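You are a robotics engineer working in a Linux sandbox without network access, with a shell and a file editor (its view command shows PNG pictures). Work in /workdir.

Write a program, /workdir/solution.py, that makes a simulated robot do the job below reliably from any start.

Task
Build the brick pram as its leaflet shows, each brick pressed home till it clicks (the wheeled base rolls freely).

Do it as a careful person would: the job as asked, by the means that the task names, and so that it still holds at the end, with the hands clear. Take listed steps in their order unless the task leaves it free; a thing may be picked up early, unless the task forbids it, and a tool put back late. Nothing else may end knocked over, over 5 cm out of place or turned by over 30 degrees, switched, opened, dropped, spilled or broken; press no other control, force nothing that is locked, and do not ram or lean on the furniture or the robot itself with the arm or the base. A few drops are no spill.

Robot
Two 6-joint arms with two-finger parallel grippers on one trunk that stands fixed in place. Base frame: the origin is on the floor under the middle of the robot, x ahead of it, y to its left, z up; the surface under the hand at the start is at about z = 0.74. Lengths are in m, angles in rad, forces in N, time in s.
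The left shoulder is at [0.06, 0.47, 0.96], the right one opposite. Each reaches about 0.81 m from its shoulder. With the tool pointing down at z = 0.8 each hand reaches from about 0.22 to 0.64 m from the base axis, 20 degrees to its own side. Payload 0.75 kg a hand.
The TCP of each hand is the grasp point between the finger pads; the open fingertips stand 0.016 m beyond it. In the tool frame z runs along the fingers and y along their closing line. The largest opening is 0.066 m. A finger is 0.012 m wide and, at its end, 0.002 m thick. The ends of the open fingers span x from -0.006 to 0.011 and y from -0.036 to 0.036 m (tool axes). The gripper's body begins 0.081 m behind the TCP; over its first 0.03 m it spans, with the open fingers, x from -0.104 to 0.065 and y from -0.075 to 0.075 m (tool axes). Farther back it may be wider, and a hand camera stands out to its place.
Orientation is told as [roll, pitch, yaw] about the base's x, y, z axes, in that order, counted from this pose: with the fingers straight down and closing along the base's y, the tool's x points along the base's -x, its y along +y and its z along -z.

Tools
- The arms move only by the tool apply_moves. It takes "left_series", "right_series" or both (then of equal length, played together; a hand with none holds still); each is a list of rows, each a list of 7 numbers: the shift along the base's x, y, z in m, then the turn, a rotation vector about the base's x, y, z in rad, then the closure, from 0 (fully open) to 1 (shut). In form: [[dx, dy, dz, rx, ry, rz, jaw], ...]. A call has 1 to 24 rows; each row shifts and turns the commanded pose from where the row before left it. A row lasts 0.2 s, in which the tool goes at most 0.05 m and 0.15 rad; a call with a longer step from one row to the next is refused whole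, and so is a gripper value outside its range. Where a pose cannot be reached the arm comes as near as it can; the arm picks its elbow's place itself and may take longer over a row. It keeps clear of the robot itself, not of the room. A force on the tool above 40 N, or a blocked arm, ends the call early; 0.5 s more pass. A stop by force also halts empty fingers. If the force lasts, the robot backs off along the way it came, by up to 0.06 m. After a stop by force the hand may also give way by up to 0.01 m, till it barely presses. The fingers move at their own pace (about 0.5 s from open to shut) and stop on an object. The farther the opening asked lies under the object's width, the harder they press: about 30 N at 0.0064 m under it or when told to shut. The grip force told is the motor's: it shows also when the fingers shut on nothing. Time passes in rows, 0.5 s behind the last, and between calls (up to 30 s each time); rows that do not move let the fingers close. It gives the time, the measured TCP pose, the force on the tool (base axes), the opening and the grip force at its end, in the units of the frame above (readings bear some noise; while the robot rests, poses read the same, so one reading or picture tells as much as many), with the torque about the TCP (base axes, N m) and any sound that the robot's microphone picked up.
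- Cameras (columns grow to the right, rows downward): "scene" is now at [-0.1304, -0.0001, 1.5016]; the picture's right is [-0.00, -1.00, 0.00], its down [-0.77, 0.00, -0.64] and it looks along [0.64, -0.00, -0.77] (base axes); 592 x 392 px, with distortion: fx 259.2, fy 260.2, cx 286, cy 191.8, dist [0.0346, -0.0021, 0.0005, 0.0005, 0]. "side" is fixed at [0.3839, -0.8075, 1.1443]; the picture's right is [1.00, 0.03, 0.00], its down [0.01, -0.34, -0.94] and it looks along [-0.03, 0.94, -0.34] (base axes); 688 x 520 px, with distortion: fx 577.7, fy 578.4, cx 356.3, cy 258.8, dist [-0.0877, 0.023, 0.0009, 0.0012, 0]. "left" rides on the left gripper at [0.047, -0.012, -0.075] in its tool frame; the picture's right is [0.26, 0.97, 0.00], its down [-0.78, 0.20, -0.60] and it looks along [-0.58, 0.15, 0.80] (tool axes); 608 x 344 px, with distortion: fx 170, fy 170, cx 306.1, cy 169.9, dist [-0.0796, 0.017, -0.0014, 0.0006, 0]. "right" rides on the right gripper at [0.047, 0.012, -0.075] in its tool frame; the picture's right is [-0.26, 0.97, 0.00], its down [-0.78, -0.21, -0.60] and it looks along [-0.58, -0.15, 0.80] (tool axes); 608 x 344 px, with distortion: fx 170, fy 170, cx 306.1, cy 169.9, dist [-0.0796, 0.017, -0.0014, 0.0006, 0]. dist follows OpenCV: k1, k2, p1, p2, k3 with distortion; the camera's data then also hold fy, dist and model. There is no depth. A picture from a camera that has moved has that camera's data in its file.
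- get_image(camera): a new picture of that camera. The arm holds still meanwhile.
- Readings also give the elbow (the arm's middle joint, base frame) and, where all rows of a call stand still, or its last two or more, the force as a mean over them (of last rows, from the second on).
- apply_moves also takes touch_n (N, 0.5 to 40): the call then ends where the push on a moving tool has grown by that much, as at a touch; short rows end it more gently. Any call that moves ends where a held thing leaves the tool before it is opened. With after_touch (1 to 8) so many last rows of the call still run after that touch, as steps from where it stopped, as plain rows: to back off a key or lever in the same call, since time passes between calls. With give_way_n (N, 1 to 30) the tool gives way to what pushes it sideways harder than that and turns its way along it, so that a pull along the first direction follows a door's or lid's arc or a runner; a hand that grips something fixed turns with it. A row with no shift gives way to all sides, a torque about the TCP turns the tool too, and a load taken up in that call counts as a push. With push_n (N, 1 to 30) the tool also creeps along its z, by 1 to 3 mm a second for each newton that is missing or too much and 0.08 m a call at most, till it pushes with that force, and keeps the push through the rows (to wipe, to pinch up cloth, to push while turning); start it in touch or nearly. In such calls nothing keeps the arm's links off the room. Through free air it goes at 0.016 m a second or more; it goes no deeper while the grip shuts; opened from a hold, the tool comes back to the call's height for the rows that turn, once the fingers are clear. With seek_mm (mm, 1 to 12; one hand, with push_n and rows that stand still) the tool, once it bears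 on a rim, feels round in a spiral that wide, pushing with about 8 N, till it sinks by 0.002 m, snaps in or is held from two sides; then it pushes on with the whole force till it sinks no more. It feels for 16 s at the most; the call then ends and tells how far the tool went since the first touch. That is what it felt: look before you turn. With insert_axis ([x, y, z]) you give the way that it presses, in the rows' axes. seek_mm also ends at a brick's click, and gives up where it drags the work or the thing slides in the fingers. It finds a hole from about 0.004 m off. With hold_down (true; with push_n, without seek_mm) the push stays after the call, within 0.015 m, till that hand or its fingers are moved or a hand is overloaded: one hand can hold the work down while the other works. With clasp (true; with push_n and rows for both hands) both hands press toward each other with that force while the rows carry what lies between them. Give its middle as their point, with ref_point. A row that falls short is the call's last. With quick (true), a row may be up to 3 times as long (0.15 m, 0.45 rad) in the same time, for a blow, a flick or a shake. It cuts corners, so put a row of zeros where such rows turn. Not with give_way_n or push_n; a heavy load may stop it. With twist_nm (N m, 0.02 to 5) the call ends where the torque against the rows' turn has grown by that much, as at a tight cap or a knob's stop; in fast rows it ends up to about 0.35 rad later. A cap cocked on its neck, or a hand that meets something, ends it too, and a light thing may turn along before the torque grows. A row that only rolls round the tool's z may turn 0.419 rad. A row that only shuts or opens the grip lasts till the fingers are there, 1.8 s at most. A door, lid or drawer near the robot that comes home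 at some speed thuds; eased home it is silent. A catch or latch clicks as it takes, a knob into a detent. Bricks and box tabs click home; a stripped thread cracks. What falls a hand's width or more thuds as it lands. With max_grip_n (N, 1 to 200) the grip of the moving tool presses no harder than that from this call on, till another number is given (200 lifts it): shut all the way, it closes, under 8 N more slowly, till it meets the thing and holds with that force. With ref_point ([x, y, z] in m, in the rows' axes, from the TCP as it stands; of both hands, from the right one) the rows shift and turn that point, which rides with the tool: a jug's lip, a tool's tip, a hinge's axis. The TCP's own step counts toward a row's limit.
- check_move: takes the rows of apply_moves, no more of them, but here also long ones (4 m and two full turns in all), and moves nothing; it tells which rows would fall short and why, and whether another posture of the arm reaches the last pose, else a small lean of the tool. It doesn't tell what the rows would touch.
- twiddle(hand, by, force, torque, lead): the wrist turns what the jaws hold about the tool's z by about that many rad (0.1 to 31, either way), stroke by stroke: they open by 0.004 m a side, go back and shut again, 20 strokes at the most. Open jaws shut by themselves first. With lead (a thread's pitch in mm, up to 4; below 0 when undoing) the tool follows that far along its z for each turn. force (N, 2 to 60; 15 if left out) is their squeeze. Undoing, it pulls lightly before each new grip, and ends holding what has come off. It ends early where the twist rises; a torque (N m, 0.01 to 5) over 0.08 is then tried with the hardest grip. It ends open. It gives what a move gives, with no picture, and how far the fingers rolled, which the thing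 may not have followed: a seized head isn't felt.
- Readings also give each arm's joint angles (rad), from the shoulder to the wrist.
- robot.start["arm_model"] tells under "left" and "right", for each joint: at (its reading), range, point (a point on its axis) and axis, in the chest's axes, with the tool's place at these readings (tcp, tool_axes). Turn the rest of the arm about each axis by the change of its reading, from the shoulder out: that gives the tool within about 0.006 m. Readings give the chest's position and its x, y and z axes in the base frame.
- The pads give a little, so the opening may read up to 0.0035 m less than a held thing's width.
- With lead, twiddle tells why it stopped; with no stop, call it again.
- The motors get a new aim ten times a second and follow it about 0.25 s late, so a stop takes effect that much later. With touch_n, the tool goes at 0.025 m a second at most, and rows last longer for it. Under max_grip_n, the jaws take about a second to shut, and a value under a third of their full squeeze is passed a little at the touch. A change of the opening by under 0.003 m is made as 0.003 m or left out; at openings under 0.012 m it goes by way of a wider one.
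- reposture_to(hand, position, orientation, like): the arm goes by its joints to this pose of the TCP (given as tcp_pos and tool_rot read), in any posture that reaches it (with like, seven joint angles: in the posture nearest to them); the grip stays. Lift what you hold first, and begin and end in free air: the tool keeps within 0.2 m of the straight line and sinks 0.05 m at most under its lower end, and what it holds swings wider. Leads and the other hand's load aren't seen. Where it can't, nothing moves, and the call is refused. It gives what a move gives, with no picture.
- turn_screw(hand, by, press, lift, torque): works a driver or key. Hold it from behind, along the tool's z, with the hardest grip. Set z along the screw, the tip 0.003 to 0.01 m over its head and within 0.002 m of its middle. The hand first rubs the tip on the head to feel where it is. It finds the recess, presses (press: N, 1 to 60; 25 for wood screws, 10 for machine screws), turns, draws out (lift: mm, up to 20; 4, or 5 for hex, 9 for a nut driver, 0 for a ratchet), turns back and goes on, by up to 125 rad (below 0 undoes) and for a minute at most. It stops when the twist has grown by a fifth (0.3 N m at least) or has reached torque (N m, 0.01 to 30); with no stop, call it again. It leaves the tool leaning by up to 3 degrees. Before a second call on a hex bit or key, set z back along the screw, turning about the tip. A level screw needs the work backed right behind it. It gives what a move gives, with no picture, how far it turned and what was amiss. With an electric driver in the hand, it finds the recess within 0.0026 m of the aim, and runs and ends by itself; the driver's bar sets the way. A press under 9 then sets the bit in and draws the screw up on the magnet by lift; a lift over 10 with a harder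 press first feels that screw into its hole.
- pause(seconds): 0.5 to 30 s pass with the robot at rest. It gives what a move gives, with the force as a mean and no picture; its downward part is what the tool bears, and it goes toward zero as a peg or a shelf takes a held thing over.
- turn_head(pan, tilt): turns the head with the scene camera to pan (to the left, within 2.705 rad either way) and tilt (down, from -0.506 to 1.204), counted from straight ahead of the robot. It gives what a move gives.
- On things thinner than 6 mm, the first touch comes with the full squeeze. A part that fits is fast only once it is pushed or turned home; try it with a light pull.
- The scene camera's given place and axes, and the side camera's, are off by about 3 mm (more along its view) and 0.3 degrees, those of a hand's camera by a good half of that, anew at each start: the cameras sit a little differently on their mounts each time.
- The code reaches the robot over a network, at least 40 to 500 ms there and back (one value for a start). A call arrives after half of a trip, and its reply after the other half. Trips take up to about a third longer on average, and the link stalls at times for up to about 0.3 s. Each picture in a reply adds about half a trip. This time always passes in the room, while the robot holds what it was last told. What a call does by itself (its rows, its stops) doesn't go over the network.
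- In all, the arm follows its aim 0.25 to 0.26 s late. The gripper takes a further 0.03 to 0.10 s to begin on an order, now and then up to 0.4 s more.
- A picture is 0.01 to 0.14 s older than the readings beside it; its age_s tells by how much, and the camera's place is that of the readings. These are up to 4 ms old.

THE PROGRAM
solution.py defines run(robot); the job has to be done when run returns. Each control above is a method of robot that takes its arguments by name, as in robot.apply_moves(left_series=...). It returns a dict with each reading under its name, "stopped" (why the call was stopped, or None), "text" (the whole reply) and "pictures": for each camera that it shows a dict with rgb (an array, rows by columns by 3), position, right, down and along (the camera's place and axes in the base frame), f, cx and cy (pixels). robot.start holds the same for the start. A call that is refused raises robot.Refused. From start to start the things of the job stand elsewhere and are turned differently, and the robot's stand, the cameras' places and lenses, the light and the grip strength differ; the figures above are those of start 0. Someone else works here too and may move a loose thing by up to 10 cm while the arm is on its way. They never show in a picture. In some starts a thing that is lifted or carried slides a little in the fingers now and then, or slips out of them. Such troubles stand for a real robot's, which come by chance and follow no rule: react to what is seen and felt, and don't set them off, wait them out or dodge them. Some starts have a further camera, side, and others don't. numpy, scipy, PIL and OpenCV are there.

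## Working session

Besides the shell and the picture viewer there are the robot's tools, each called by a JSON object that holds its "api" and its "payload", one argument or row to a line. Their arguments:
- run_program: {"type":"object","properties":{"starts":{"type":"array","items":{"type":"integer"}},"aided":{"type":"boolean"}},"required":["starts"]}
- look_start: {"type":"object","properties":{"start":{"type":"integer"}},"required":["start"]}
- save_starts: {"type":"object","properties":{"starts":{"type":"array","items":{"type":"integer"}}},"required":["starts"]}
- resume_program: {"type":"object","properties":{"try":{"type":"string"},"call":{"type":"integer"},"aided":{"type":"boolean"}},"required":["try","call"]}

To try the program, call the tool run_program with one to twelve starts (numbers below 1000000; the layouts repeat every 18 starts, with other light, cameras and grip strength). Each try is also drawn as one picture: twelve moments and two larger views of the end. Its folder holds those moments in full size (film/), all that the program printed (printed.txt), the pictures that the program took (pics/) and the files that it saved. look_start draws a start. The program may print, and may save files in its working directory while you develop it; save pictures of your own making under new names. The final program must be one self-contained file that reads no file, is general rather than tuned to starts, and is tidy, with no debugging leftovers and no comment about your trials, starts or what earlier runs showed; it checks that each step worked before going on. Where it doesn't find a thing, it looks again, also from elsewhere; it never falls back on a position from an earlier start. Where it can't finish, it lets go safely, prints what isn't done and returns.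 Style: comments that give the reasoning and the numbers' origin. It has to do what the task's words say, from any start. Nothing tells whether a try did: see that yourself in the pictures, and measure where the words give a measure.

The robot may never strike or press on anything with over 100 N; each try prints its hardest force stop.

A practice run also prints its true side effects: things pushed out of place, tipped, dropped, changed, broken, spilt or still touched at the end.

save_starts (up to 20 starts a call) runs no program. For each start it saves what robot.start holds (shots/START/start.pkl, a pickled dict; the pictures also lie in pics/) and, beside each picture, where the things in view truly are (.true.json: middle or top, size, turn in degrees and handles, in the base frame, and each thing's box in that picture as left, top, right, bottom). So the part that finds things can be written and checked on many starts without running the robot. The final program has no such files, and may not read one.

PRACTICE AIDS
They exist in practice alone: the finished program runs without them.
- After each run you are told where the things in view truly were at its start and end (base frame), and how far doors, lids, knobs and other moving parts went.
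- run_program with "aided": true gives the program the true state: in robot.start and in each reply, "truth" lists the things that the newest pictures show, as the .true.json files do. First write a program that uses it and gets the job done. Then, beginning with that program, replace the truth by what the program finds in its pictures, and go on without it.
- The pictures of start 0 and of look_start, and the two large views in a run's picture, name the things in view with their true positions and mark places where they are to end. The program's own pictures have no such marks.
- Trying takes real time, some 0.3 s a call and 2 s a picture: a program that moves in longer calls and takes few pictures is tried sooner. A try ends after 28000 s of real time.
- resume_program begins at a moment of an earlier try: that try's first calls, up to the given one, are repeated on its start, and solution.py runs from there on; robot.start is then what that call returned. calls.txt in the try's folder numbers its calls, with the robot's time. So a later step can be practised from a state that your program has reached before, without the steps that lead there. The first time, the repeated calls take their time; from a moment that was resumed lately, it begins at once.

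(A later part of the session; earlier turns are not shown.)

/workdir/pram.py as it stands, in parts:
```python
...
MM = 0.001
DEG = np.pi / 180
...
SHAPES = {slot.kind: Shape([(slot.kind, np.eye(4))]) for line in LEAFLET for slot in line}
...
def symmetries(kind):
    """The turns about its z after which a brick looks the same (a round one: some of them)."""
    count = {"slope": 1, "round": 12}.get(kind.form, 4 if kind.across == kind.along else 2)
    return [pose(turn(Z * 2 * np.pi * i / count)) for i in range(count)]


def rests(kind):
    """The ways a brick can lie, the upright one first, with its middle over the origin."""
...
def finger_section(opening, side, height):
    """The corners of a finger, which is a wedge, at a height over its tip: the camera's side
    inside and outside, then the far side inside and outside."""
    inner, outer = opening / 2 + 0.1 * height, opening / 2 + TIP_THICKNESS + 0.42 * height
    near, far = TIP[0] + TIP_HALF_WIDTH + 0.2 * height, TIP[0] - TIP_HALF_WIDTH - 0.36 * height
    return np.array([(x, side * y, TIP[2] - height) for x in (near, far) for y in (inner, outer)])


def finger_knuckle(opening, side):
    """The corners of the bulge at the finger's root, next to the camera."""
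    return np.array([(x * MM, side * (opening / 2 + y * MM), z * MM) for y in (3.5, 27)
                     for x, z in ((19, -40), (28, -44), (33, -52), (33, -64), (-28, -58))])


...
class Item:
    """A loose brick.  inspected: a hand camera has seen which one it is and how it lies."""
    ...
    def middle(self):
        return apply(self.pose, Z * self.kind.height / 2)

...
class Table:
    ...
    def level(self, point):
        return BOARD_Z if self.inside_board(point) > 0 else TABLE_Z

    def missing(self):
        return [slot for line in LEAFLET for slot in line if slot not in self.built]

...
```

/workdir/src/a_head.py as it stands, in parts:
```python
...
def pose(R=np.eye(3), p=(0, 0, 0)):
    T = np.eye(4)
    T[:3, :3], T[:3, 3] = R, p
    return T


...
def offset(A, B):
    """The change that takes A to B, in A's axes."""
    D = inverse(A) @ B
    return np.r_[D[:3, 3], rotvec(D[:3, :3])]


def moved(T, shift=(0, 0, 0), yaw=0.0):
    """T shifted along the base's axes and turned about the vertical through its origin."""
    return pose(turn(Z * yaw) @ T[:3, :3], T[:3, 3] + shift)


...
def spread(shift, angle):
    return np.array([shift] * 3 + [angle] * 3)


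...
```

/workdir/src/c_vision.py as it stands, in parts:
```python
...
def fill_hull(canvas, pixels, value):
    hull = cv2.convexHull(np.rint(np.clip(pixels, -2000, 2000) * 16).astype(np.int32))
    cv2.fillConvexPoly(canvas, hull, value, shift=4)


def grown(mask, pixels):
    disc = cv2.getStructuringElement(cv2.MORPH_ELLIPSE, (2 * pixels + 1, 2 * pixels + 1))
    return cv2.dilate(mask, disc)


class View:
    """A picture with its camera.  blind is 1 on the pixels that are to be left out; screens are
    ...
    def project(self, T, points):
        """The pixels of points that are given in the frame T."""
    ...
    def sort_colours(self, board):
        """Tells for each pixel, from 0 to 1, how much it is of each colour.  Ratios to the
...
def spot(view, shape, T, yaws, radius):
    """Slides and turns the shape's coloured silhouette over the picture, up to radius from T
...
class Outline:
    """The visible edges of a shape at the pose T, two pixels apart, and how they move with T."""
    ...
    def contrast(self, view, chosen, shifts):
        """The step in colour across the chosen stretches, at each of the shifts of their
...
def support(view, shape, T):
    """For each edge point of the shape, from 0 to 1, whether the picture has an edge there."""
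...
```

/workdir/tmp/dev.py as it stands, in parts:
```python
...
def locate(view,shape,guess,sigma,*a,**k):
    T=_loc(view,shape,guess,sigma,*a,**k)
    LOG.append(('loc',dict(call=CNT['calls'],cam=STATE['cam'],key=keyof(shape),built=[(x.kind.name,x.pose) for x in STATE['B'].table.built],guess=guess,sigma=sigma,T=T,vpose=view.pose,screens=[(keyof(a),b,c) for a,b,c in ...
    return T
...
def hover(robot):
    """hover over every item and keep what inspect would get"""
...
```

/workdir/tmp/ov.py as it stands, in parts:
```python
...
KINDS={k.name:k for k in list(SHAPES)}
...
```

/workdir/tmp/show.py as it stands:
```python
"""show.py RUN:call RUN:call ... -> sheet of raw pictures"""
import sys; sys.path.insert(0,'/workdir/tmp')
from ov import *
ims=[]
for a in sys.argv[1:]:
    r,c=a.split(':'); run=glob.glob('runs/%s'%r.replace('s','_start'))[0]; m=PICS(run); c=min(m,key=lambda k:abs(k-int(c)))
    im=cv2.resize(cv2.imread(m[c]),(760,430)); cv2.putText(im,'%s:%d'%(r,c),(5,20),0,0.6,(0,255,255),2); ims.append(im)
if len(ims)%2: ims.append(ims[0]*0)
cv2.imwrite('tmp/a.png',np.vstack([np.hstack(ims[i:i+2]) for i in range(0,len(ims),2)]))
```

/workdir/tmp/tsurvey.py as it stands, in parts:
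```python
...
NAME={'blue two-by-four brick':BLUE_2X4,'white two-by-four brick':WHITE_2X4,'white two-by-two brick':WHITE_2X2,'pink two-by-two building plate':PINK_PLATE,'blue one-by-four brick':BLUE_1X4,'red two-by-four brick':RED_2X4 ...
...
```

```bash
cd /workdir
cat > tmp/thover.py <<'EOF'
import sys,glob,pickle,time; sys.path.insert(0,'/workdir/tmp')
from ov import *
from tsurvey import NAME
def load():
    D=[]
    for f in sorted(glob.glob('runs/*/hover.pkl')):
        for i,d in enumerate(pickle.load(open(f,'rb'))[1]):
            d['id']=f.split('start')[1].split('/')[0]+'.%d'%i
            it=Item(KINDS[d['kind']],d['pose']); near=lambda T:min([x for x in T if x['name'] in NAME],key=lambda x:np.linalg.norm(it.middle()[:2]-x['centre'][:2]))
            d['true']=near(d['truth']); d['dist']=np.linalg.norm(it.middle()[:2]-d['true']['centre'][:2]); D.append(d)
    return D
def view(d):
    v=View(d['pic']); v.pose=d['vpose']
    for side in (-1,1):
        wedge=np.vstack([finger_section(d['width'],side,h) for h in (0,62*MM)])
        for c in (wedge,finger_knuckle(d['width'],side)): fill_hull(v.blind,v.project(d['tool'],c),1)
    v.blind=grown(v.blind,3); v.sort_colours(d['board_colour']); return v
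def cands(d):
    v=view(d); item=Item(KINDS[d['kind']],d['pose']); t=Table(); t.board=d['board']
    foot=np.r_[item.middle()[:2],t.level(item.middle())]; G=[]
    for kind in dict.fromkeys(s.kind for s in t.missing() if s.kind.colour==item.kind.colour):
        for ri,rest in enumerate(rests(kind)):
            span=360//len(symmetries(kind)) if abs(rest[2,2])>0.9 else 360
            for first in range(0,span,90):
                G.append((kind,ri,spot(v,SHAPES[kind],pose(p=foot)@rest,np.arange(first,min(span,first+90),15)*DEG,0.03)))
    most=max(g[2].score for g in G); F=[]
    for kind,ri,s in G:
        if s.score>0.6*most and s.fill>0.3:
            s2=spot(v,SHAPES[kind],s.pose,np.arange(-9,10,3)*DEG,0.006)
            T=locate(v,SHAPES[kind],s2.pose,spread(6*MM,(4 if d['level'] else 7)*DEG))
            sp=support(v,SHAPES[kind],T); o=Outline(v,SHAPES[kind],T); s3=spot(v,SHAPES[kind],T,[0],MM)
            F.append(dict(kind=kind.name,rest=ri,score=s.score/most,fill=s.fill,s3=s3.score/most,n=len(sp),sup=(sp-0.45).sum(),by=[sp[o.sorts==k].mean() if (o.sorts==k).any() else -1 for k in range(4)],T=T,T0=s2.pose,off=offset(s2.pose,T)))
    return F
if __name__=='__main__':
    from multiprocessing import Pool
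    D=load(); t0=time.time()
    with Pool(2) as p: R=p.map(cands,D)
    pickle.dump(R,open('tmp/cands.pkl','wb')); print(time.time()-t0,len(D))
    np.set_printoptions(precision=2,suppress=True,linewidth=200)
    for d,F in zip(D,R):
        F=sorted(F,key=lambda f:-f['sup']); tk=NAME[d['true']['name']].name
        ok=F and F[0]['kind']==tk and F[0]['rest']==0 and F[0]['score']>0.8 and F[0]['fill']>0.4
        if not ok:
            print(d['id'],d['kind'],'true',tk,'d%.0f'%(d['dist']*1e3),'tilt',d['true']['tilt'],'level',d['level'],round(d['tilt']/DEG))
            for f in F[:2]+[f for f in F[2:] if f['kind']==tk and f['rest']==0][:1]: print('     %s r%d sc %.2f fill %.2f s3 %.2f n %d sup %.0f'%(f['kind'],f['rest'],f['score'],f['fill'],f['s3'],f['n'],f['sup']),np.array(f['by']),np.r_[f['off'][:3]*1e3,f['off'][3:]/DEG].round(0))
EOF
OMP_NUM_THREADS=1 python tmp/thover.py
```

```text
23.414735555648804 78
1.0 blue 2x4 true blue 2x4 d7 tilt 0 level True 20
     blue 2x4 r2 sc 1.00 fill 0.79 s3 1.14 n 104 sup 57 [ 1. -1. -1. -1.] [ 0.  2.  4. -0. -0.  1.]
     blue 2x4 r0 sc 0.98 fill 0.82 s3 1.16 n 301 sup 38 [ 1.  0.  1. -1.] [ 0. -0. -1. -1.  1. -0.]
1.1 blue 2x4 true blue 2x4 d5 tilt 0 level True 20
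     blue 2x4 r2 sc 1.00 fill 0.83 s3 1.11 n 116 sup 64 [ 1. -1. -1. -1.] [1. 1. 3. 1. 0. 1.]
     blue 2x4 r0 sc 1.00 fill 0.88 s3 1.11 n 312 sup 62 [ 1.    0.14  1.   -1.  ] [-0. -0.  1.  2.  0. -1.]
1.2 blue 1x4 true blue 1x4 d6 tilt 0 level True 20
     blue 1x4 r2 sc 1.00 fill 0.88 s3 1.05 n 138 sup 76 [ 1. -1. -1. -1.] [-1.  0.  0.  1.  4. -1.]
     blue 1x4 r1 sc 0.90 fill 0.71 s3 0.88 n 166 sup 70 [ 1.    0.33 -1.   -1.  ] [-4.  3.  1. -2.  4. -0.]
     blue 1x4 r0 sc 0.99 fill 0.90 s3 1.05 n 225 sup 60 [ 1.  0.  1. -1.] [ 1.  1.  3.  2. -3.  1.]
1.3 blue 1x4 true blue 1x4 d5 tilt 0 level True 12
     blue 1x4 r2 sc 0.96 fill 0.79 s3 0.98 n 155 sup 85 [ 1. -1. -1. -1.] [-0. -1.  1.  1. -8.  2.]
     blue 1x4 r0 sc 1.00 fill 0.88 s3 0.97 n 235 sup 65 [ 1.  0.  1. -1.] [-2.  0.  1.  1.  7. -2.]
1.4 pink 2x2 plate true pink 2x2 plate d8 tilt 0 level True 20
     pink 2x2 plate r2 sc 0.98 fill 0.86 s3 1.01 n 77 sup 41 [ 0.98 -1.   -1.   -1.  ] [-0.  0.  3.  0. -1. -1.]
     pink 2x2 plate r0 sc 1.00 fill 0.93 s3 1.01 n 178 sup 30 [ 1.  0.  1. -1.] [-0. -0. -1. -2.  0. -2.]
1.5 red 2x4 true red 2x4 d7 tilt 0 level True 20
     red 2x4 r2 sc 1.00 fill 0.80 s3 1.12 n 170 sup 93 [ 1. -1. -1. -1.] [ 0. -1.  3. -1.  1.  2.]
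     red slope r2 sc 1.00 fill 0.80 s3 1.12 n 170 sup 93 [ 1. -1. -1. -1.] [ 0. -1.  3. -1.  1.  2.]
     red 2x4 r0 sc 1.00 fill 0.85 s3 1.12 n 357 sup 68 [ 1.  0.  1. -1.] [-0.  0.  1. -1. -1.  1.]
1.8 white 2x4 true white 2x4 d4 tilt 0 level True 20
     white 2x4 r2 sc 1.00 fill 0.85 s3 1.09 n 112 sup 62 [ 1. -1. -1. -1.] [ 0.  0.  5. -1.  0. -1.]
     white 2x4 r0 sc 0.97 fill 0.87 s3 1.09 n 306 sup 42 [ 1.    0.01  1.   -1.  ] [ 0. -1. -1. -2.  1.  0.]
1.10 yellow 1x4 true yellow 1x4 d5 tilt 0 level True 20
     yellow 1x4 r2 sc 0.98 fill 0.54 s3 1.09 n 155 sup 85 [ 1. -1. -1. -1.] [-0.  1.  1. -0.  0. -1.]
     yellow 1x4 r0 sc 1.00 fill 0.58 s3 1.08 n 238 sup 67 [ 1.  0.  1. -1.] [ 1. -1.  3. -1. -0.  1.]
1.11 yellow round true yellow round d8 tilt 0 level True 20
     yellow round r2 sc 1.00 fill 0.92 s3 1.01 n 64 sup 33 [-1.   -1.   -1.    0.97] [ 1. -1. -0. -1.  0. -0.]
     yellow round r0 sc 0.96 fill 0.94 s3 1.00 n 80 sup 28 [-1.  0.  1.  1.] [ 0. -1.  2. -1.  0.  0.]
1.12 yellow round true yellow round d6 tilt 0 level True 20
     yellow round r2 sc 1.00 fill 0.96 s3 0.97 n 60 sup 33 [-1. -1. -1.  1.] [ 0.  0.  1. -1. -0.  0.]
     yellow round r0 sc 0.95 fill 0.96 s3 0.91 n 74 sup 25 [-1.  0.  1.  1.] [-0. -0.  0. -0.  2.  0.]
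11.0 blue 2x4 true blue 2x4 d12 tilt 0 level True 35
     blue 2x4 r2 sc 0.98 fill 0.69 s3 1.23 n 112 sup 62 [ 1. -1. -1. -1.] [-0. -1.  5. -2.  1. -1.]
     blue 2x4 r0 sc 1.00 fill 0.74 s3 1.23 n 308 sup 41 [ 1.  0.  1. -1.] [ 0. -0.  0. -3.  0.  1.]
11.1 blue 2x4 true blue 2x4 d9 tilt 0 level True 20
     blue 2x4 r2 sc 0.96 fill 0.79 s3 1.06 n 167 sup 92 [ 1. -1. -1. -1.] [-1.  0.  4. -0.  0.  0.]
     blue 2x4 r0 sc 1.00 fill 0.87 s3 1.06 n 344 sup 69 [ 1.  0.  1. -1.] [ 0.  0. -0. -1. -1. -0.]
11.2 blue 1x4 true blue 1x4 d9 tilt 0 level True 28
     blue 1x4 r2 sc 0.99 fill 0.68 s3 1.26 n 147 sup 81 [ 1. -1. -1. -1.] [-0. -1.  3.  0. -0.  1.]
     blue 1x4 r0 sc 1.00 fill 0.71 s3 1.26 n 232 sup 68 [ 1.  0.  1. -1.] [-0.  0.  1. -0.  0. -0.]
11.3 blue 1x4 true blue 1x4 d11 tilt 0 level True 12
     blue 1x4 r2 sc 0.95 fill 0.72 s3 1.05 n 148 sup 81 [ 1. -1. -1. -1.] [-1. -1.  3. -1.  2.  1.]
     blue 1x4 r0 sc 1.00 fill 0.80 s3 1.05 n 231 sup 65 [ 0.99  0.    1.   -1.  ] [ 1. -0.  1. -1. -2. -1.]
11.6 red 2x4 true red 2x4 d10 tilt 0 level True 20
     red slope r2 sc 0.97 fill 0.60 s3 1.13 n 105 sup 55 [ 0.97 -1.   -1.   -1.  ] [-0. -0.  3.  0. -0.  0.]
     red slope r2 sc 0.97 fill 0.60 s3 1.13 n 105 sup 55 [ 0.97 -1.   -1.   -1.  ] [ 0.  0.  3. -0.  0.  0.]
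     red 2x4 r0 sc 1.00 fill 0.64 s3 1.13 n 303 sup 35 [ 0.96  0.    1.   -1.  ] [ 1.  1.  2. -1. -2. -0.]
11.7 red slope true red slope d9 tilt 0 level True 12
     red 2x4 r1 sc 0.72 fill 0.67 s3 0.57 n 353 sup 111 [ 0.65  0.74  0.99 -1.  ] [ 7.  2. -2.  3. -4. -0.]
     red 2x4 r0 sc 0.98 fill 0.74 s3 1.05 n 347 sup 100 [ 0.73  0.59  0.99 -1.  ] [ 2. -0. -1. -1. -4. -0.]
     red slope r0 sc 0.96 fill 0.83 s3 1.15 n 279 sup 92 [ 0.97  0.13  1.   -1.  ] [ 1. -0. -2. -1. -3. -0.]
11.8 white 2x4 true white 2x4 d9 tilt 0 level True 12
     white 2x4 r2 sc 0.97 fill 0.87 s3 0.99 n 168 sup 92 [ 1. -1. -1. -1.] [-1. -1.  4. -0. -2. -1.]
     white 2x4 r0 sc 1.00 fill 0.94 s3 0.99 n 348 sup 92 [ 1.    0.17  1.   -1.  ] [ 0.  1.  0. -0. -0.  1.]
11.9 white 2x2 true white 2x2 d7 tilt 0 level True 20
     white 2x2 r2 sc 0.99 fill 0.82 s3 1.04 n 110 sup 60 [ 1. -1. -1. -1.] [ 0. -0.  1. -0. -1. -1.]
     white 2x2 r0 sc 1.00 fill 0.87 s3 1.04 n 193 sup 46 [ 1.  0.  1. -1.] [ 0. -0.  2. -1. -0.  0.]
11.10 yellow 1x4 true yellow 1x4 d5 tilt 0 level True 12
     yellow round r1 sc 0.76 fill 0.63 s3 0.82 n 77 sup 19 [-1.    1.    1.    0.56] [-1. -1.  1. -0. -1. -0.]
     yellow round r2 sc 0.62 fill 0.63 s3 0.57 n 63 sup 19 [-1.   -1.   -1.    0.75] [ 2. -4. -0.  1.  0. -0.]
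11.12 yellow round true yellow round d10 tilt 0 level True 20
     yellow round r2 sc 1.00 fill 0.93 s3 1.05 n 63 sup 30 [-1.   -1.   -1.    0.92] [ 0. -0.  2. -1. -0. -0.]
     yellow round r0 sc 0.95 fill 0.93 s3 1.03 n 80 sup 27 [-1.    0.    1.    0.96] [-0. -1. -0. -2. -0. -0.]
14.0 blue 2x4 true blue 2x4 d8 tilt 0 level False 20
     blue 2x4 r2 sc 1.00 fill 0.82 s3 1.14 n 116 sup 64 [ 1. -1. -1. -1.] [ 0.  0.  4. -2.  1. -1.]
     blue 2x4 r0 sc 0.98 fill 0.85 s3 1.14 n 308 sup 41 [ 1.  0.  1. -1.] [ 0. -1. -1. -2.  0.  1.]
14.1 blue 1x4 true blue 2x4 d8 tilt 0 level True 20
     blue 2x4 r2 sc 1.00 fill 0.71 s3 1.27 n 112 sup 62 [ 1. -1. -1. -1.] [ 0.  0.  3. -0. -1.  2.]
     blue 2x4 r0 sc 1.00 fill 0.75 s3 1.27 n 306 sup 40 [ 1.  0.  1. -1.] [-0. -1. -1. -3.  0.  1.]
14.2 blue 1x4 true blue 1x4 d43 tilt 0 level True 20
     blue 1x4 r2 sc 0.97 fill 0.61 s3 1.20 n 134 sup 72 [ 0.99 -1.   -1.   -1.  ] [-0. -1.  1. -4.  5.  2.]
     blue 1x4 r0 sc 1.00 fill 0.66 s3 1.20 n 174 sup 57 [ 0.97  0.    1.   -1.  ] [ 1. -0. -1. -4. -5. -2.]
14.4 pink 2x2 plate true pink 2x2 plate d8 tilt 0 level True 20
     pink 2x2 plate r2 sc 0.99 fill 0.81 s3 1.01 n 97 sup 53 [ 1. -1. -1. -1.] [-0.  0.  2. -1. -0. -1.]
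     pink 2x2 plate r0 sc 1.00 fill 0.87 s3 1.01 n 198 sup 41 [ 1.  0.  1. -1.] [ 0. -0. -0. -3.  0.  1.]
14.5 red 2x4 true red 2x4 d8 tilt 0 level True 20
     red slope r3 sc 0.62 fill 0.64 s3 0.62 n 249 sup 95 [ 0.87  0.53 -1.   -1.  ] [13.  6.  2.  1. -3.  7.]
     red 2x4 r2 sc 0.98 fill 0.63 s3 1.15 n 170 sup 93 [ 1. -1. -1. -1.] [-0.  0.  3. -1. -1. -0.]
     red 2x4 r0 sc 1.00 fill 0.69 s3 1.16 n 349 sup 72 [ 1.  0.  1. -1.] [-0. -1. -0. -3.  1.  0.]
14.7 red slope true red slope d8 tilt 0 level True 12
     red 2x4 r2 sc 0.63 fill 0.54 s3 0.99 n 172 sup 91 [ 0.98 -1.   -1.   -1.  ] [ 1.  1.  5.  0.  2. -6.]
     red slope r0 sc 1.00 fill 0.94 s3 1.01 n 278 sup 83 [ 0.97  0.    1.   -1.  ] [-0.  0.  0.  1. -1. -1.]
     red slope r0 sc 0.63 fill 0.58 s3 1.01 n 278 sup 83 [ 0.97  0.    1.   -1.  ] [-0.  1.  0.  1. -1.  5.]
14.9 white 2x2 true white 2x2 d7 tilt 0 level True 20
     white 2x4 r3 sc 0.76 fill 0.46 s3 -0.00 n 148 sup 66 [ 0.86  1.   -1.   -1.  ] [ 3. -5. -1. -1. -4. -1.]
     white 2x2 r2 sc 1.00 fill 0.82 s3 1.22 n 76 sup 42 [ 1. -1. -1. -1.] [ 0. -1. -0. -0. -0.  0.]
     white 2x2 r0 sc 0.90 fill 0.78 s3 1.22 n 168 sup 28 [ 1.  0.  1. -1.] [ 0. -0.  5. -2.  0. -1.]
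14.10 yellow 1x4 true yellow 1x4 d7 tilt 0 level True 20
     yellow 1x4 r2 sc 1.00 fill 0.69 s3 1.37 n 160 sup 88 [ 1. -1. -1. -1.] [ 1. -0. -1. -0. -2.  1.]
     yellow 1x4 r0 sc 0.92 fill 0.67 s3 1.37 n 238 sup 69 [ 1.    0.04  1.   -1.  ] [ 0. -1.  5. -3.  1. -0.]
14.11 yellow round true yellow round d7 tilt 0 level True 20
     yellow round r2 sc 0.97 fill 0.76 s3 1.00 n 64 sup 33 [-1.   -1.   -1.    0.97] [ 0. -1.  1. -2.  0.  0.]
     yellow round r0 sc 1.00 fill 0.83 s3 1.03 n 78 sup 28 [-1.  0.  1.  1.] [-0.  0. -2. -1.  1. -0.]
14.12 yellow round true yellow round d10 tilt 0 level True 20
     yellow round r2 sc 0.98 fill 0.85 s3 0.99 n 66 sup 36 [-1. -1. -1.  1.] [ 0.  0.  1. -2. -1. -0.]
     yellow round r0 sc 1.00 fill 0.91 s3 0.98 n 82 sup 29 [-1.  0.  1.  1.] [-0.  0.  1. -2.  1.  0.]
16.0 blue 2x4 true blue 2x4 d2 tilt 9 level False 20
     blue 2x4 r2 sc 1.00 fill 0.88 s3 1.10 n 112 sup 62 [ 1. -1. -1. -1.] [ 0.  1.  0.  8.  2. -1.]
     blue 2x4 r0 sc 0.92 fill 0.86 s3 1.11 n 305 sup 40 [ 1.  0.  1. -1.] [ 1.  2.  5.  9. -3.  1.]
16.1 blue 2x4 true blue 2x4 d8 tilt 0 level True 20
     blue 2x4 r2 sc 1.00 fill 0.92 s3 1.09 n 114 sup 63 [ 1. -1. -1. -1.] [ 0.  0.  1.  3.  0. -1.]
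     blue 2x4 r0 sc 0.87 fill 0.85 s3 1.09 n 308 sup 42 [ 1.    0.01  1.   -1.  ] [-0.  1.  2.  2. -1.  1.]
16.2 blue 1x4 true blue 1x4 d4 tilt 0 level True 20
     blue 1x4 r2 sc 0.98 fill 0.86 s3 1.02 n 145 sup 80 [ 1. -1. -1. -1.] [-0.  0.  1.  1.  3.  1.]
     blue 1x4 r0 sc 1.00 fill 0.92 s3 1.02 n 221 sup 67 [ 1.    0.06  1.   -1.  ] [ 1. -0.  0.  1. -3. -1.]
16.3 blue 1x4 true blue 1x4 d4 tilt 0 level True 20
     blue 1x4 r2 sc 0.99 fill 0.87 s3 1.04 n 146 sup 80 [ 1. -1. -1. -1.] [-0.  0.  1.  1.  3.  1.]
     blue 1x4 r0 sc 1.00 fill 0.90 s3 1.04 n 215 sup 61 [ 1.  0.  1. -1.] [ 1.  0.  0.  1. -3. -1.]
16.4 pink 2x2 plate true pink 2x2 plate d11 tilt 0 level True 20
     pink 2x2 plate r2 sc 0.99 fill 0.72 s3 1.07 n 98 sup 54 [ 1. -1. -1. -1.] [ 0. -0.  2. -0.  1.  1.]
     pink 2x2 plate r0 sc 1.00 fill 0.77 s3 1.08 n 216 sup 49 [ 0.98  0.    1.   -1.  ] [-1.  0.  1. -1. -1. -1.]
16.5 red 2x4 true red 2x4 d10 tilt 0 level True 20
     red 2x4 r2 sc 1.00 fill 0.83 s3 1.11 n 106 sup 58 [ 1. -1. -1. -1.] [ 0.  1.  3.  2. -0.  1.]
     red 2x4 r2 sc 0.76 fill 0.63 s3 1.11 n 106 sup 58 [ 1. -1. -1. -1.] [-0. -1.  3. -2.  0. -2.]
     red 2x4 r0 sc 0.95 fill 0.84 s3 1.12 n 293 sup 47 [ 1.    0.08  1.   -1.  ] [ 1.  1.  1.  2. -2. -1.]
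16.6 red 2x4 true red 2x4 d5 tilt 0 level True 20
     red 2x4 r2 sc 1.00 fill 0.81 s3 1.10 n 112 sup 62 [ 1. -1. -1. -1.] [ 0. -1.  3.  1.  0. -0.]
     red slope r2 sc 1.00 fill 0.81 s3 1.10 n 112 sup 62 [ 1. -1. -1. -1.] [ 0. -1.  3.  1.  0. -0.]
     red 2x4 r0 sc 0.99 fill 0.86 s3 1.10 n 306 sup 52 [ 1.    0.09  1.   -1.  ] [ 0.  1.  2.  1. -2.  0.]
16.7 red slope true red slope d5 tilt 0 level True 20
     red 2x4 r2 sc 0.97 fill 0.77 s3 1.05 n 112 sup 56 [ 0.95 -1.   -1.   -1.  ] [-0. -1.  2.  1. -0. -1.]
     red slope r2 sc 0.97 fill 0.77 s3 1.05 n 112 sup 56 [ 0.95 -1.   -1.   -1.  ] [-0. -1.  2.  1. -0. -1.]
     red slope r0 sc 1.00 fill 0.88 s3 1.08 n 237 sup 51 [ 0.88  0.    1.   -1.  ] [ 0. -0.  2.  0. -0.  1.]
16.8 white 2x4 true white 2x4 d7 tilt 0 level True 20
     white 2x4 r2 sc 1.00 fill 0.82 s3 1.22 n 177 sup 97 [ 1. -1. -1. -1.] [-0.  0.  2.  1.  0.  1.]
     white 2x4 r2 sc 0.76 fill 0.62 s3 1.22 n 177 sup 97 [ 1. -1. -1. -1.] [ 0. -0.  2. -1. -0. -2.]
     white 2x4 r0 sc 0.67 fill 0.59 s3 1.24 n 363 sup 85 [ 1.   0.1  1.  -1. ] [ 1. -0.  4. -1. -1.  2.]
16.9 white 2x2 true white 2x2 d8 tilt 0 level True 20
     white 2x2 r2 sc 1.00 fill 0.95 s3 1.03 n 76 sup 42 [ 1. -1. -1. -1.] [ 0. -0.  1.  0.  0. -1.]
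     white 2x2 r0 sc 0.92 fill 0.93 s3 1.03 n 168 sup 28 [ 1.  0.  1. -1.] [-0.  0.  2.  1.  0.  1.]
16.10 yellow 1x4 true yellow 1x4 d10 tilt 0 level True 20
     yellow 1x4 r2 sc 0.95 fill 0.58 s3 1.21 n 155 sup 73 [ 0.92 -1.   -1.   -1.  ] [-0. -1.  0.  1.  3.  1.]
     yellow 1x4 r0 sc 0.91 fill 0.58 s3 1.25 n 238 sup 64 [ 0.98  0.    1.   -1.  ] [-0.  2.  3.  2.  1. -2.]
16.11 yellow round true yellow round d11 tilt 0 level True 20
     yellow round r2 sc 1.00 fill 0.83 s3 1.07 n 66 sup 31 [-1.   -1.   -1.    0.92] [ 0. -0. -1.  0. -1. -0.]
     yellow round r0 sc 0.96 fill 0.85 s3 1.08 n 82 sup 28 [-1.    0.    1.    0.99] [-1.  0.  3.  0.  1.  0.]
16.12 yellow round true yellow round d6 tilt 0 level True 20
     yellow round r2 sc 1.00 fill 0.91 s3 0.97 n 60 sup 33 [-1. -1. -1.  1.] [ 0. -0.  2. -2. -1. -0.]
     yellow round r0 sc 0.99 fill 0.95 s3 0.91 n 76 sup 26 [-1.  0.  1.  1.] [-1. -1. -1. -3.  1. -0.]
3.0 blue 2x4 true blue 2x4 d7 tilt 0 level True 20
     blue 2x4 r2 sc 0.98 fill 0.85 s3 1.04 n 156 sup 86 [ 1. -1. -1. -1.] [ 0.  2.  5.  0. -3.  1.]
     blue 2x4 r0 sc 1.00 fill 0.89 s3 1.04 n 335 sup 64 [ 1.  0.  1. -1.] [-1. -1. -1.  0.  2. -1.]
3.1 blue 2x4 true blue 2x4 d4 tilt 0 level True 20
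     blue 2x4 r2 sc 1.00 fill 0.86 s3 1.08 n 163 sup 90 [ 1. -1. -1. -1.] [ 1.  1.  5.  2. -1. -1.]
     blue 2x4 r0 sc 0.99 fill 0.89 s3 1.08 n 341 sup 68 [ 1.  0.  1. -1.] [ 0.  0. -1.  2.  1.  1.]
3.2 blue 1x4 true blue 1x4 d3 tilt 0 level True 20
     blue 1x4 r2 sc 0.98 fill 0.72 s3 1.18 n 147 sup 81 [ 1. -1. -1. -1.] [ 0. -0.  4.  1.  1. -1.]
     blue 1x4 r0 sc 1.00 fill 0.78 s3 1.18 n 231 sup 67 [ 1.  0.  1. -1.] [ 0. -0. -0.  0. -1.  1.]
3.3 blue 1x4 true blue 1x4 d5 tilt 0 level True 20
     blue 1x4 r2 sc 0.97 fill 0.85 s3 1.01 n 147 sup 81 [ 1. -1. -1. -1.] [ 0. -0.  4.  1. -1. -1.]
     blue 1x4 r0 sc 1.00 fill 0.94 s3 1.01 n 228 sup 65 [ 1.  0.  1. -1.] [-0. -0.  0.  1.  1.  1.]
3.5 red 2x4 true red 2x4 d7 tilt 0 level True 20
     red 2x4 r2 sc 0.96 fill 0.82 s3 1.02 n 105 sup 58 [ 1. -1. -1. -1.] [-1.  2.  5.  2. -1. -0.]
     red slope r2 sc 0.96 fill 0.82 s3 1.02 n 105 sup 58 [ 1. -1. -1. -1.] [-1.  2.  5.  2. -1. -0.]
     red 2x4 r0 sc 1.00 fill 0.89 s3 1.03 n 297 sup 43 [ 1.  0.  1. -1.] [-0. -0. -2.  1. -0.  0.]
3.6 red 2x4 true red 2x4 d5 tilt 0 level True 20
     red 2x4 r2 sc 0.99 fill 0.82 s3 1.07 n 95 sup 52 [ 1. -1. -1. -1.] [-1. -2.  7.  0. -0. -1.]
     red slope r2 sc 0.99 fill 0.82 s3 1.07 n 95 sup 52 [ 1. -1. -1. -1.] [-0. -3.  7.  0. -0. -1.]
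     red 2x4 r0 sc 1.00 fill 0.86 s3 1.08 n 282 sup 47 [ 1.    0.07  1.   -1.  ] [-0.  1. -4. -1.  1.  1.]
3.8 white 2x4 true white 2x4 d7 tilt 0 level True 20
     white 2x4 r2 sc 1.00 fill 0.98 s3 1.00 n 114 sup 63 [ 1. -1. -1. -1.] [ 0. -0.  3. -0. -0.  0.]
     white 2x4 r0 sc 0.90 fill 0.94 s3 1.00 n 308 sup 41 [ 1.  0.  1. -1.] [-0.  0.  1. -0.  0.  0.]
3.9 white 2x2 true white 2x2 d10 tilt 0 level True 20
     white 2x2 r2 sc 1.00 fill 0.95 s3 1.05 n 76 sup 42 [ 1. -1. -1. -1.] [ 0. -0.  1.  0. -0.  0.]
     white 2x2 r0 sc 0.93 fill 0.94 s3 1.04 n 168 sup 28 [ 1.  0.  1. -1.] [-1. -0.  2.  0.  1. -1.]
3.10 yellow 1x4 true yellow 1x4 d5 tilt 0 level True 20
     yellow round r1 sc 0.99 fill 0.82 s3 0.97 n 78 sup 34 [-1.    1.    1.    0.84] [ 3. -1.  1. -0. -1.  0.]
     yellow round r1 sc 1.00 fill 0.82 s3 0.95 n 66 sup 19 [-1.    0.   -1.    0.85] [1. 1. 1. 0. 1. 0.]
3.11 yellow round true yellow round d6 tilt 0 level True 20
     yellow round r2 sc 1.00 fill 0.94 s3 0.96 n 60 sup 33 [-1. -1. -1.  1.] [ 0. -0.  1. -0. -0. -0.]
     yellow round r0 sc 0.95 fill 0.95 s3 0.95 n 78 sup 27 [-1.  0.  1.  1.] [ 0. -0.  1.  0. -0. -0.]
3.12 yellow round true yellow round d4 tilt 0 level True 20
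     yellow round r2 sc 1.00 fill 0.88 s3 1.00 n 61 sup 27 [-1.  -1.  -1.   0.9] [-0. -1.  3. -1. -2.  0.]
     yellow round r0 sc 0.99 fill 0.93 s3 0.97 n 78 sup 23 [-1.   0.   1.   0.9] [-0. -0. -2. -1.  2.  0.]
7.1 blue 2x4 true blue 2x4 d7 tilt 0 level True 20
     blue 2x4 r2 sc 1.00 fill 0.87 s3 1.14 n 116 sup 64 [ 1. -1. -1. -1.] [ 0.  1.  2.  1. -0. -1.]
     blue 2x4 r0 sc 0.91 fill 0.84 s3 1.14 n 308 sup 57 [ 1.    0.12  1.   -1.  ] [-1.  0.  2.  2.  2. -2.]
7.3 blue 1x4 true blue 1x4 d5 tilt 0 level True 12
     blue 1x4 r2 sc 0.98 fill 0.84 s3 1.02 n 160 sup 88 [ 1. -1. -1. -1.] [-0.  0.  0.  0.  5.  1.]
     blue 1x4 r0 sc 1.00 fill 0.91 s3 1.02 n 238 sup 67 [ 1.    0.01  1.   -1.  ] [ 1. -0.  3. -1. -4. -1.]
7.4 black 1x4 plate true black 1x4 plate d8 tilt 0 level True 20
     black 1x4 plate r2 sc 1.00 fill 0.75 s3 1.27 n 139 sup 76 [ 1. -1. -1. -1.] [ 0. -0.  1. -0. -0.  1.]
     black 1x4 plate r0 sc 0.92 fill 0.73 s3 1.27 n 200 sup 75 [ 1.    0.49  1.   -1.  ] [ 0.  0.  4. -1.  2. -1.]
7.6 red 2x4 true red 2x4 d6 tilt 0 level True 20
     red 2x4 r2 sc 1.00 fill 0.74 s3 1.37 n 177 sup 97 [ 1. -1. -1. -1.] [-0.  0. -2. -0. -0.  1.]
     red slope r2 sc 1.00 fill 0.74 s3 1.37 n 177 sup 97 [ 1. -1. -1. -1.] [-0.  0. -2. -0. -0.  1.]
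     red 2x4 r0 sc 0.88 fill 0.68 s3 1.36 n 360 sup 77 [ 1.    0.05  1.   -1.  ] [-0. -0.  6. -2.  1. -2.]
7.8 red slope true red slope d6 tilt 0 level True 12
     red 2x4 r2 sc 0.96 fill 0.84 s3 0.97 n 166 sup 77 [ 0.91 -1.   -1.   -1.  ] [ 0. -0.  2. -0. -3. -2.]
     red slope r2 sc 0.96 fill 0.84 s3 0.97 n 166 sup 73 [ 0.89 -1.   -1.   -1.  ] [-1.  1.  1.  0.  3. -2.]
     red slope r0 sc 0.63 fill 0.59 s3 1.02 n 249 sup 54 [ 0.83  0.    1.   -1.  ] [-0.  0. -1. -1.  2.  5.]
7.9 white 2x4 true white 2x4 d7 tilt 0 level True 20
     white 2x4 r2 sc 1.00 fill 0.67 s3 1.33 n 112 sup 62 [ 1. -1. -1. -1.] [-0.  0.  1. -1. -1. -1.]
     white 2x4 r0 sc 0.89 fill 0.63 s3 1.35 n 306 sup 40 [ 1.  0.  1. -1.] [-0. -1.  4. -2.  3.  1.]
7.10 white 2x2 true white 2x2 d9 tilt 0 level True 20
     white 2x4 r3 sc 0.67 fill 0.45 s3 0.45 n 189 sup 79 [ 0.93  0.59 -1.   -1.  ] [-3. -2. -1. -1.  6. -3.]
     white 2x4 r3 sc 0.76 fill 0.50 s3 0.10 n 175 sup 51 [ 0.76  0.79  0.5  -1.  ] [-5. -4. -2. -3. -7. -3.]
     white 2x2 r0 sc 0.88 fill 0.80 s3 1.25 n 174 sup 32 [ 1.  0.  1. -1.] [-1. -1.  8. -2.  3.  1.]
7.11 yellow 1x4 true yellow 1x4 d6 tilt 0 level True 20
     yellow 1x4 r2 sc 0.90 fill 0.56 s3 1.35 n 110 sup 60 [ 1. -1. -1. -1.] [-0. -0.  0. -0.  0. -0.]
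     yellow 1x4 r0 sc 0.91 fill 0.60 s3 1.35 n 184 sup 53 [ 1.    0.25  1.   -1.  ] [-0.  0.  3. -0.  3.  1.]
7.12 yellow round true yellow round d9 tilt 90 level True 20
     yellow round r1 sc 0.89 fill 0.81 s3 0.99 n 67 sup 37 [-1.  1. -1.  1.] [ 0.  0. -1.  3. -0. -0.]
     yellow round r1 sc 1.00 fill 0.91 s3 1.00 n 67 sup 36 [-1.    1.   -1.    0.99] [ 0. -0. -1.  1. -0. -0.]
```

```bash
cd /workdir; cat > tmp/vh.py <<'EOF'
import sys; sys.path.insert(0,'/workdir/tmp')
from thover import *
D={d['id']:d for d in load()}; ims=[]
for i in sys.argv[1:]:
    d=D[i]; v=view(d); k=KINDS[d['kind']]; c=v.project(d['pose'],Z*0.01).astype(int)
    M=np.float32([[1,0,70-c[0]],[0,1,70-c[1]]])
    a=cv2.warpAffine(v.image[...,::-1],M,(140,140)); b=cv2.warpAffine(v.colours[k.colour]*255*(1-0.5*v.blind)+v.blind*40,M,(140,140))
    im=cv2.resize(np.vstack([a,np.dstack([b]*3)]).astype(np.uint8),None,fx=2,fy=2); cv2.putText(im,i,(5,20),0,0.6,(0,0,255),2); ims.append(im)
    print(i,v.image[c[1]-2:c[1]+3,c[0]-2:c[0]+3].mean((0,1)).round(),d['board_colour'].round())
cv2.imwrite('tmp/a.png',np.hstack(ims))
EOF
rm -f tmp/a.png; python tmp/vh.py 3.10 11.10 1.10 7.11 7.8 11.7
```

```text
3.10 [160. 119.  66.] [179. 148. 107.]
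11.10 [178. 129.  66.] [201. 162. 113.]
1.10 [172. 129.  46.] [192. 167. 123.]
7.11 [149. 115.  40.] [206. 186. 144.]
7.8 [167.  49.  49.] [211. 181. 143.]
11.7 [164.  45.  45.] [210. 169. 124.]
```

View /workdir/tmp/a.png

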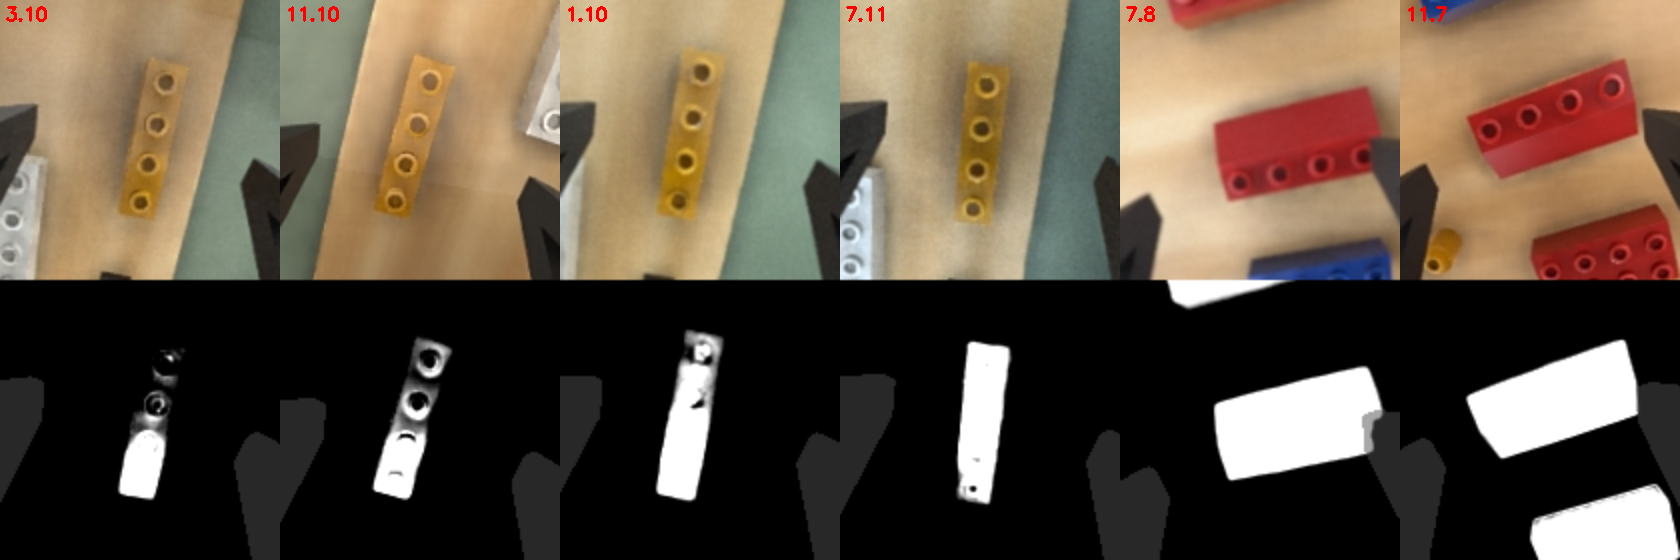

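```bash
cd /workdir; cat > tmp/th2.py <<'EOF'
import sys; sys.path.insert(0,'/workdir/tmp')
from thover import *
np.set_printoptions(precision=1,suppress=True,linewidth=200)
D=load(); R=pickle.load(open('tmp/cands.pkl','rb'))
def raw(v,shape,T):
    o=Outline(v,shape,T); steps=np.arange(-3,3.1,0.5)
    c=o.contrast(v,o.counts>0,steps[:,None]*o.normals[:,None])
    on=c[:,np.abs(steps)<0.6].max(1); be=c[:,np.abs(steps)>1.4].mean(1)
    return on,be,o.stretch_sorts
A={}
for d,F in zip(D,R):
    v=view(d); tk=NAME[d['true']['name']].name
    G=[f for f in F if f['kind']==tk and f['rest']==0]
    if not G or d['true']['tilt']>45: continue
    f=max(G,key=lambda f:f['sup'])
    for lab,T in [('true',f['T'])]+[('shift',moved(f['T'],f['T'][:3,:3]@np.array(s)*MM)) for s in ((8,8,0),(-4,5,0))]:
        on,be,s=raw(v,SHAPES[KINDS[tk]],T)
        for k in range(4): A.setdefault((lab,k),[]).extend(np.c_[on-be,on/(be+1)][s==k])
        if lab=='true': A.setdefault((KINDS[tk].colour,2),[]).extend(np.c_[on-be,on/(be+1)][s==2])
for k in sorted(A): a=np.array(A[k]); print(k,len(a),np.percentile(a[:,0],[1,5,25,50,75,95,99]),np.percentile(a[:,1],[1,5,25,50,75,95,99]))
EOF
python tmp/th2.py
```

```text
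('blue', 2) 139 [ 9.6 14.5 19.2 22.3 26.9 30.9 34.7] [2.4 2.8 3.1 3.5 4.  4.9 5.3]
('dark', 2) 8 [ 5.1  5.6  7.1  8.6 14.3 15.1 15.3] [1.6 1.8 2.5 2.8 3.8 4.  4.1]
('pink', 2) 24 [25.2 28.2 32.  34.7 38.5 43.2 44.1] [3.5 3.5 4.2 4.8 5.4 6.6 7.3]
('red', 2) 120 [ 9.8 14.3 19.6 22.5 26.3 30.  35.4] [2.5 2.7 3.2 3.6 3.9 5.  5.5]
('shift', 0) 2552 [-13.6  -5.7  -1.4   0.    1.2   6.8  14. ] [0.2 0.3 0.5 0.8 1.  1.9 2.9]
('shift', 1) 778 [-3.7 -2.6 -1.1  0.2  2.   6.  10.3] [0.2 0.3 0.5 0.8 1.2 1.9 2.4]
('shift', 2) 773 [-2.2 -1.   0.4  1.4  3.6  7.6 12.4] [0.4 0.5 0.8 1.1 1.5 2.1 2.6]
('shift', 3) 239 [-7.3 -4.1 -0.5  0.3  1.4  6.8 21.3] [0.2 0.3 0.6 0.9 1.1 1.8 3. ]
('true', 0) 1348 [ 1.5  6.5 14.6 22.2 30.3 42.9 50.3] [1.  1.7 2.3 2.9 3.6 5.  5.7]
('true', 1) 389 [-19.5 -15.4  -9.4  -5.   -1.2   2.1   5. ] [0.2 0.2 0.5 0.7 0.9 1.1 1.3]
('true', 2) 389 [ 7.2 14.4 20.4 25.6 34.7 49.2 57.9] [2.4 2.8 3.3 3.8 4.5 5.9 6.6]
('true', 3) 130 [ 1.1  2.1  6.9  9.6 14.4 19.6 22.5] [1.  1.2 1.5 1.8 2.2 2.6 2.7]
('white', 2) 72 [29.8 36.  40.1 43.9 49.7 58.1 60.5] [3.4 4.  4.6 5.1 5.8 6.4 7.3]
('yellow', 2) 26 [26.1 26.5 29.2 34.5 38.  44.5 46.4] [3.5 3.6 3.8 4.2 4.5 4.9 5. ]
```

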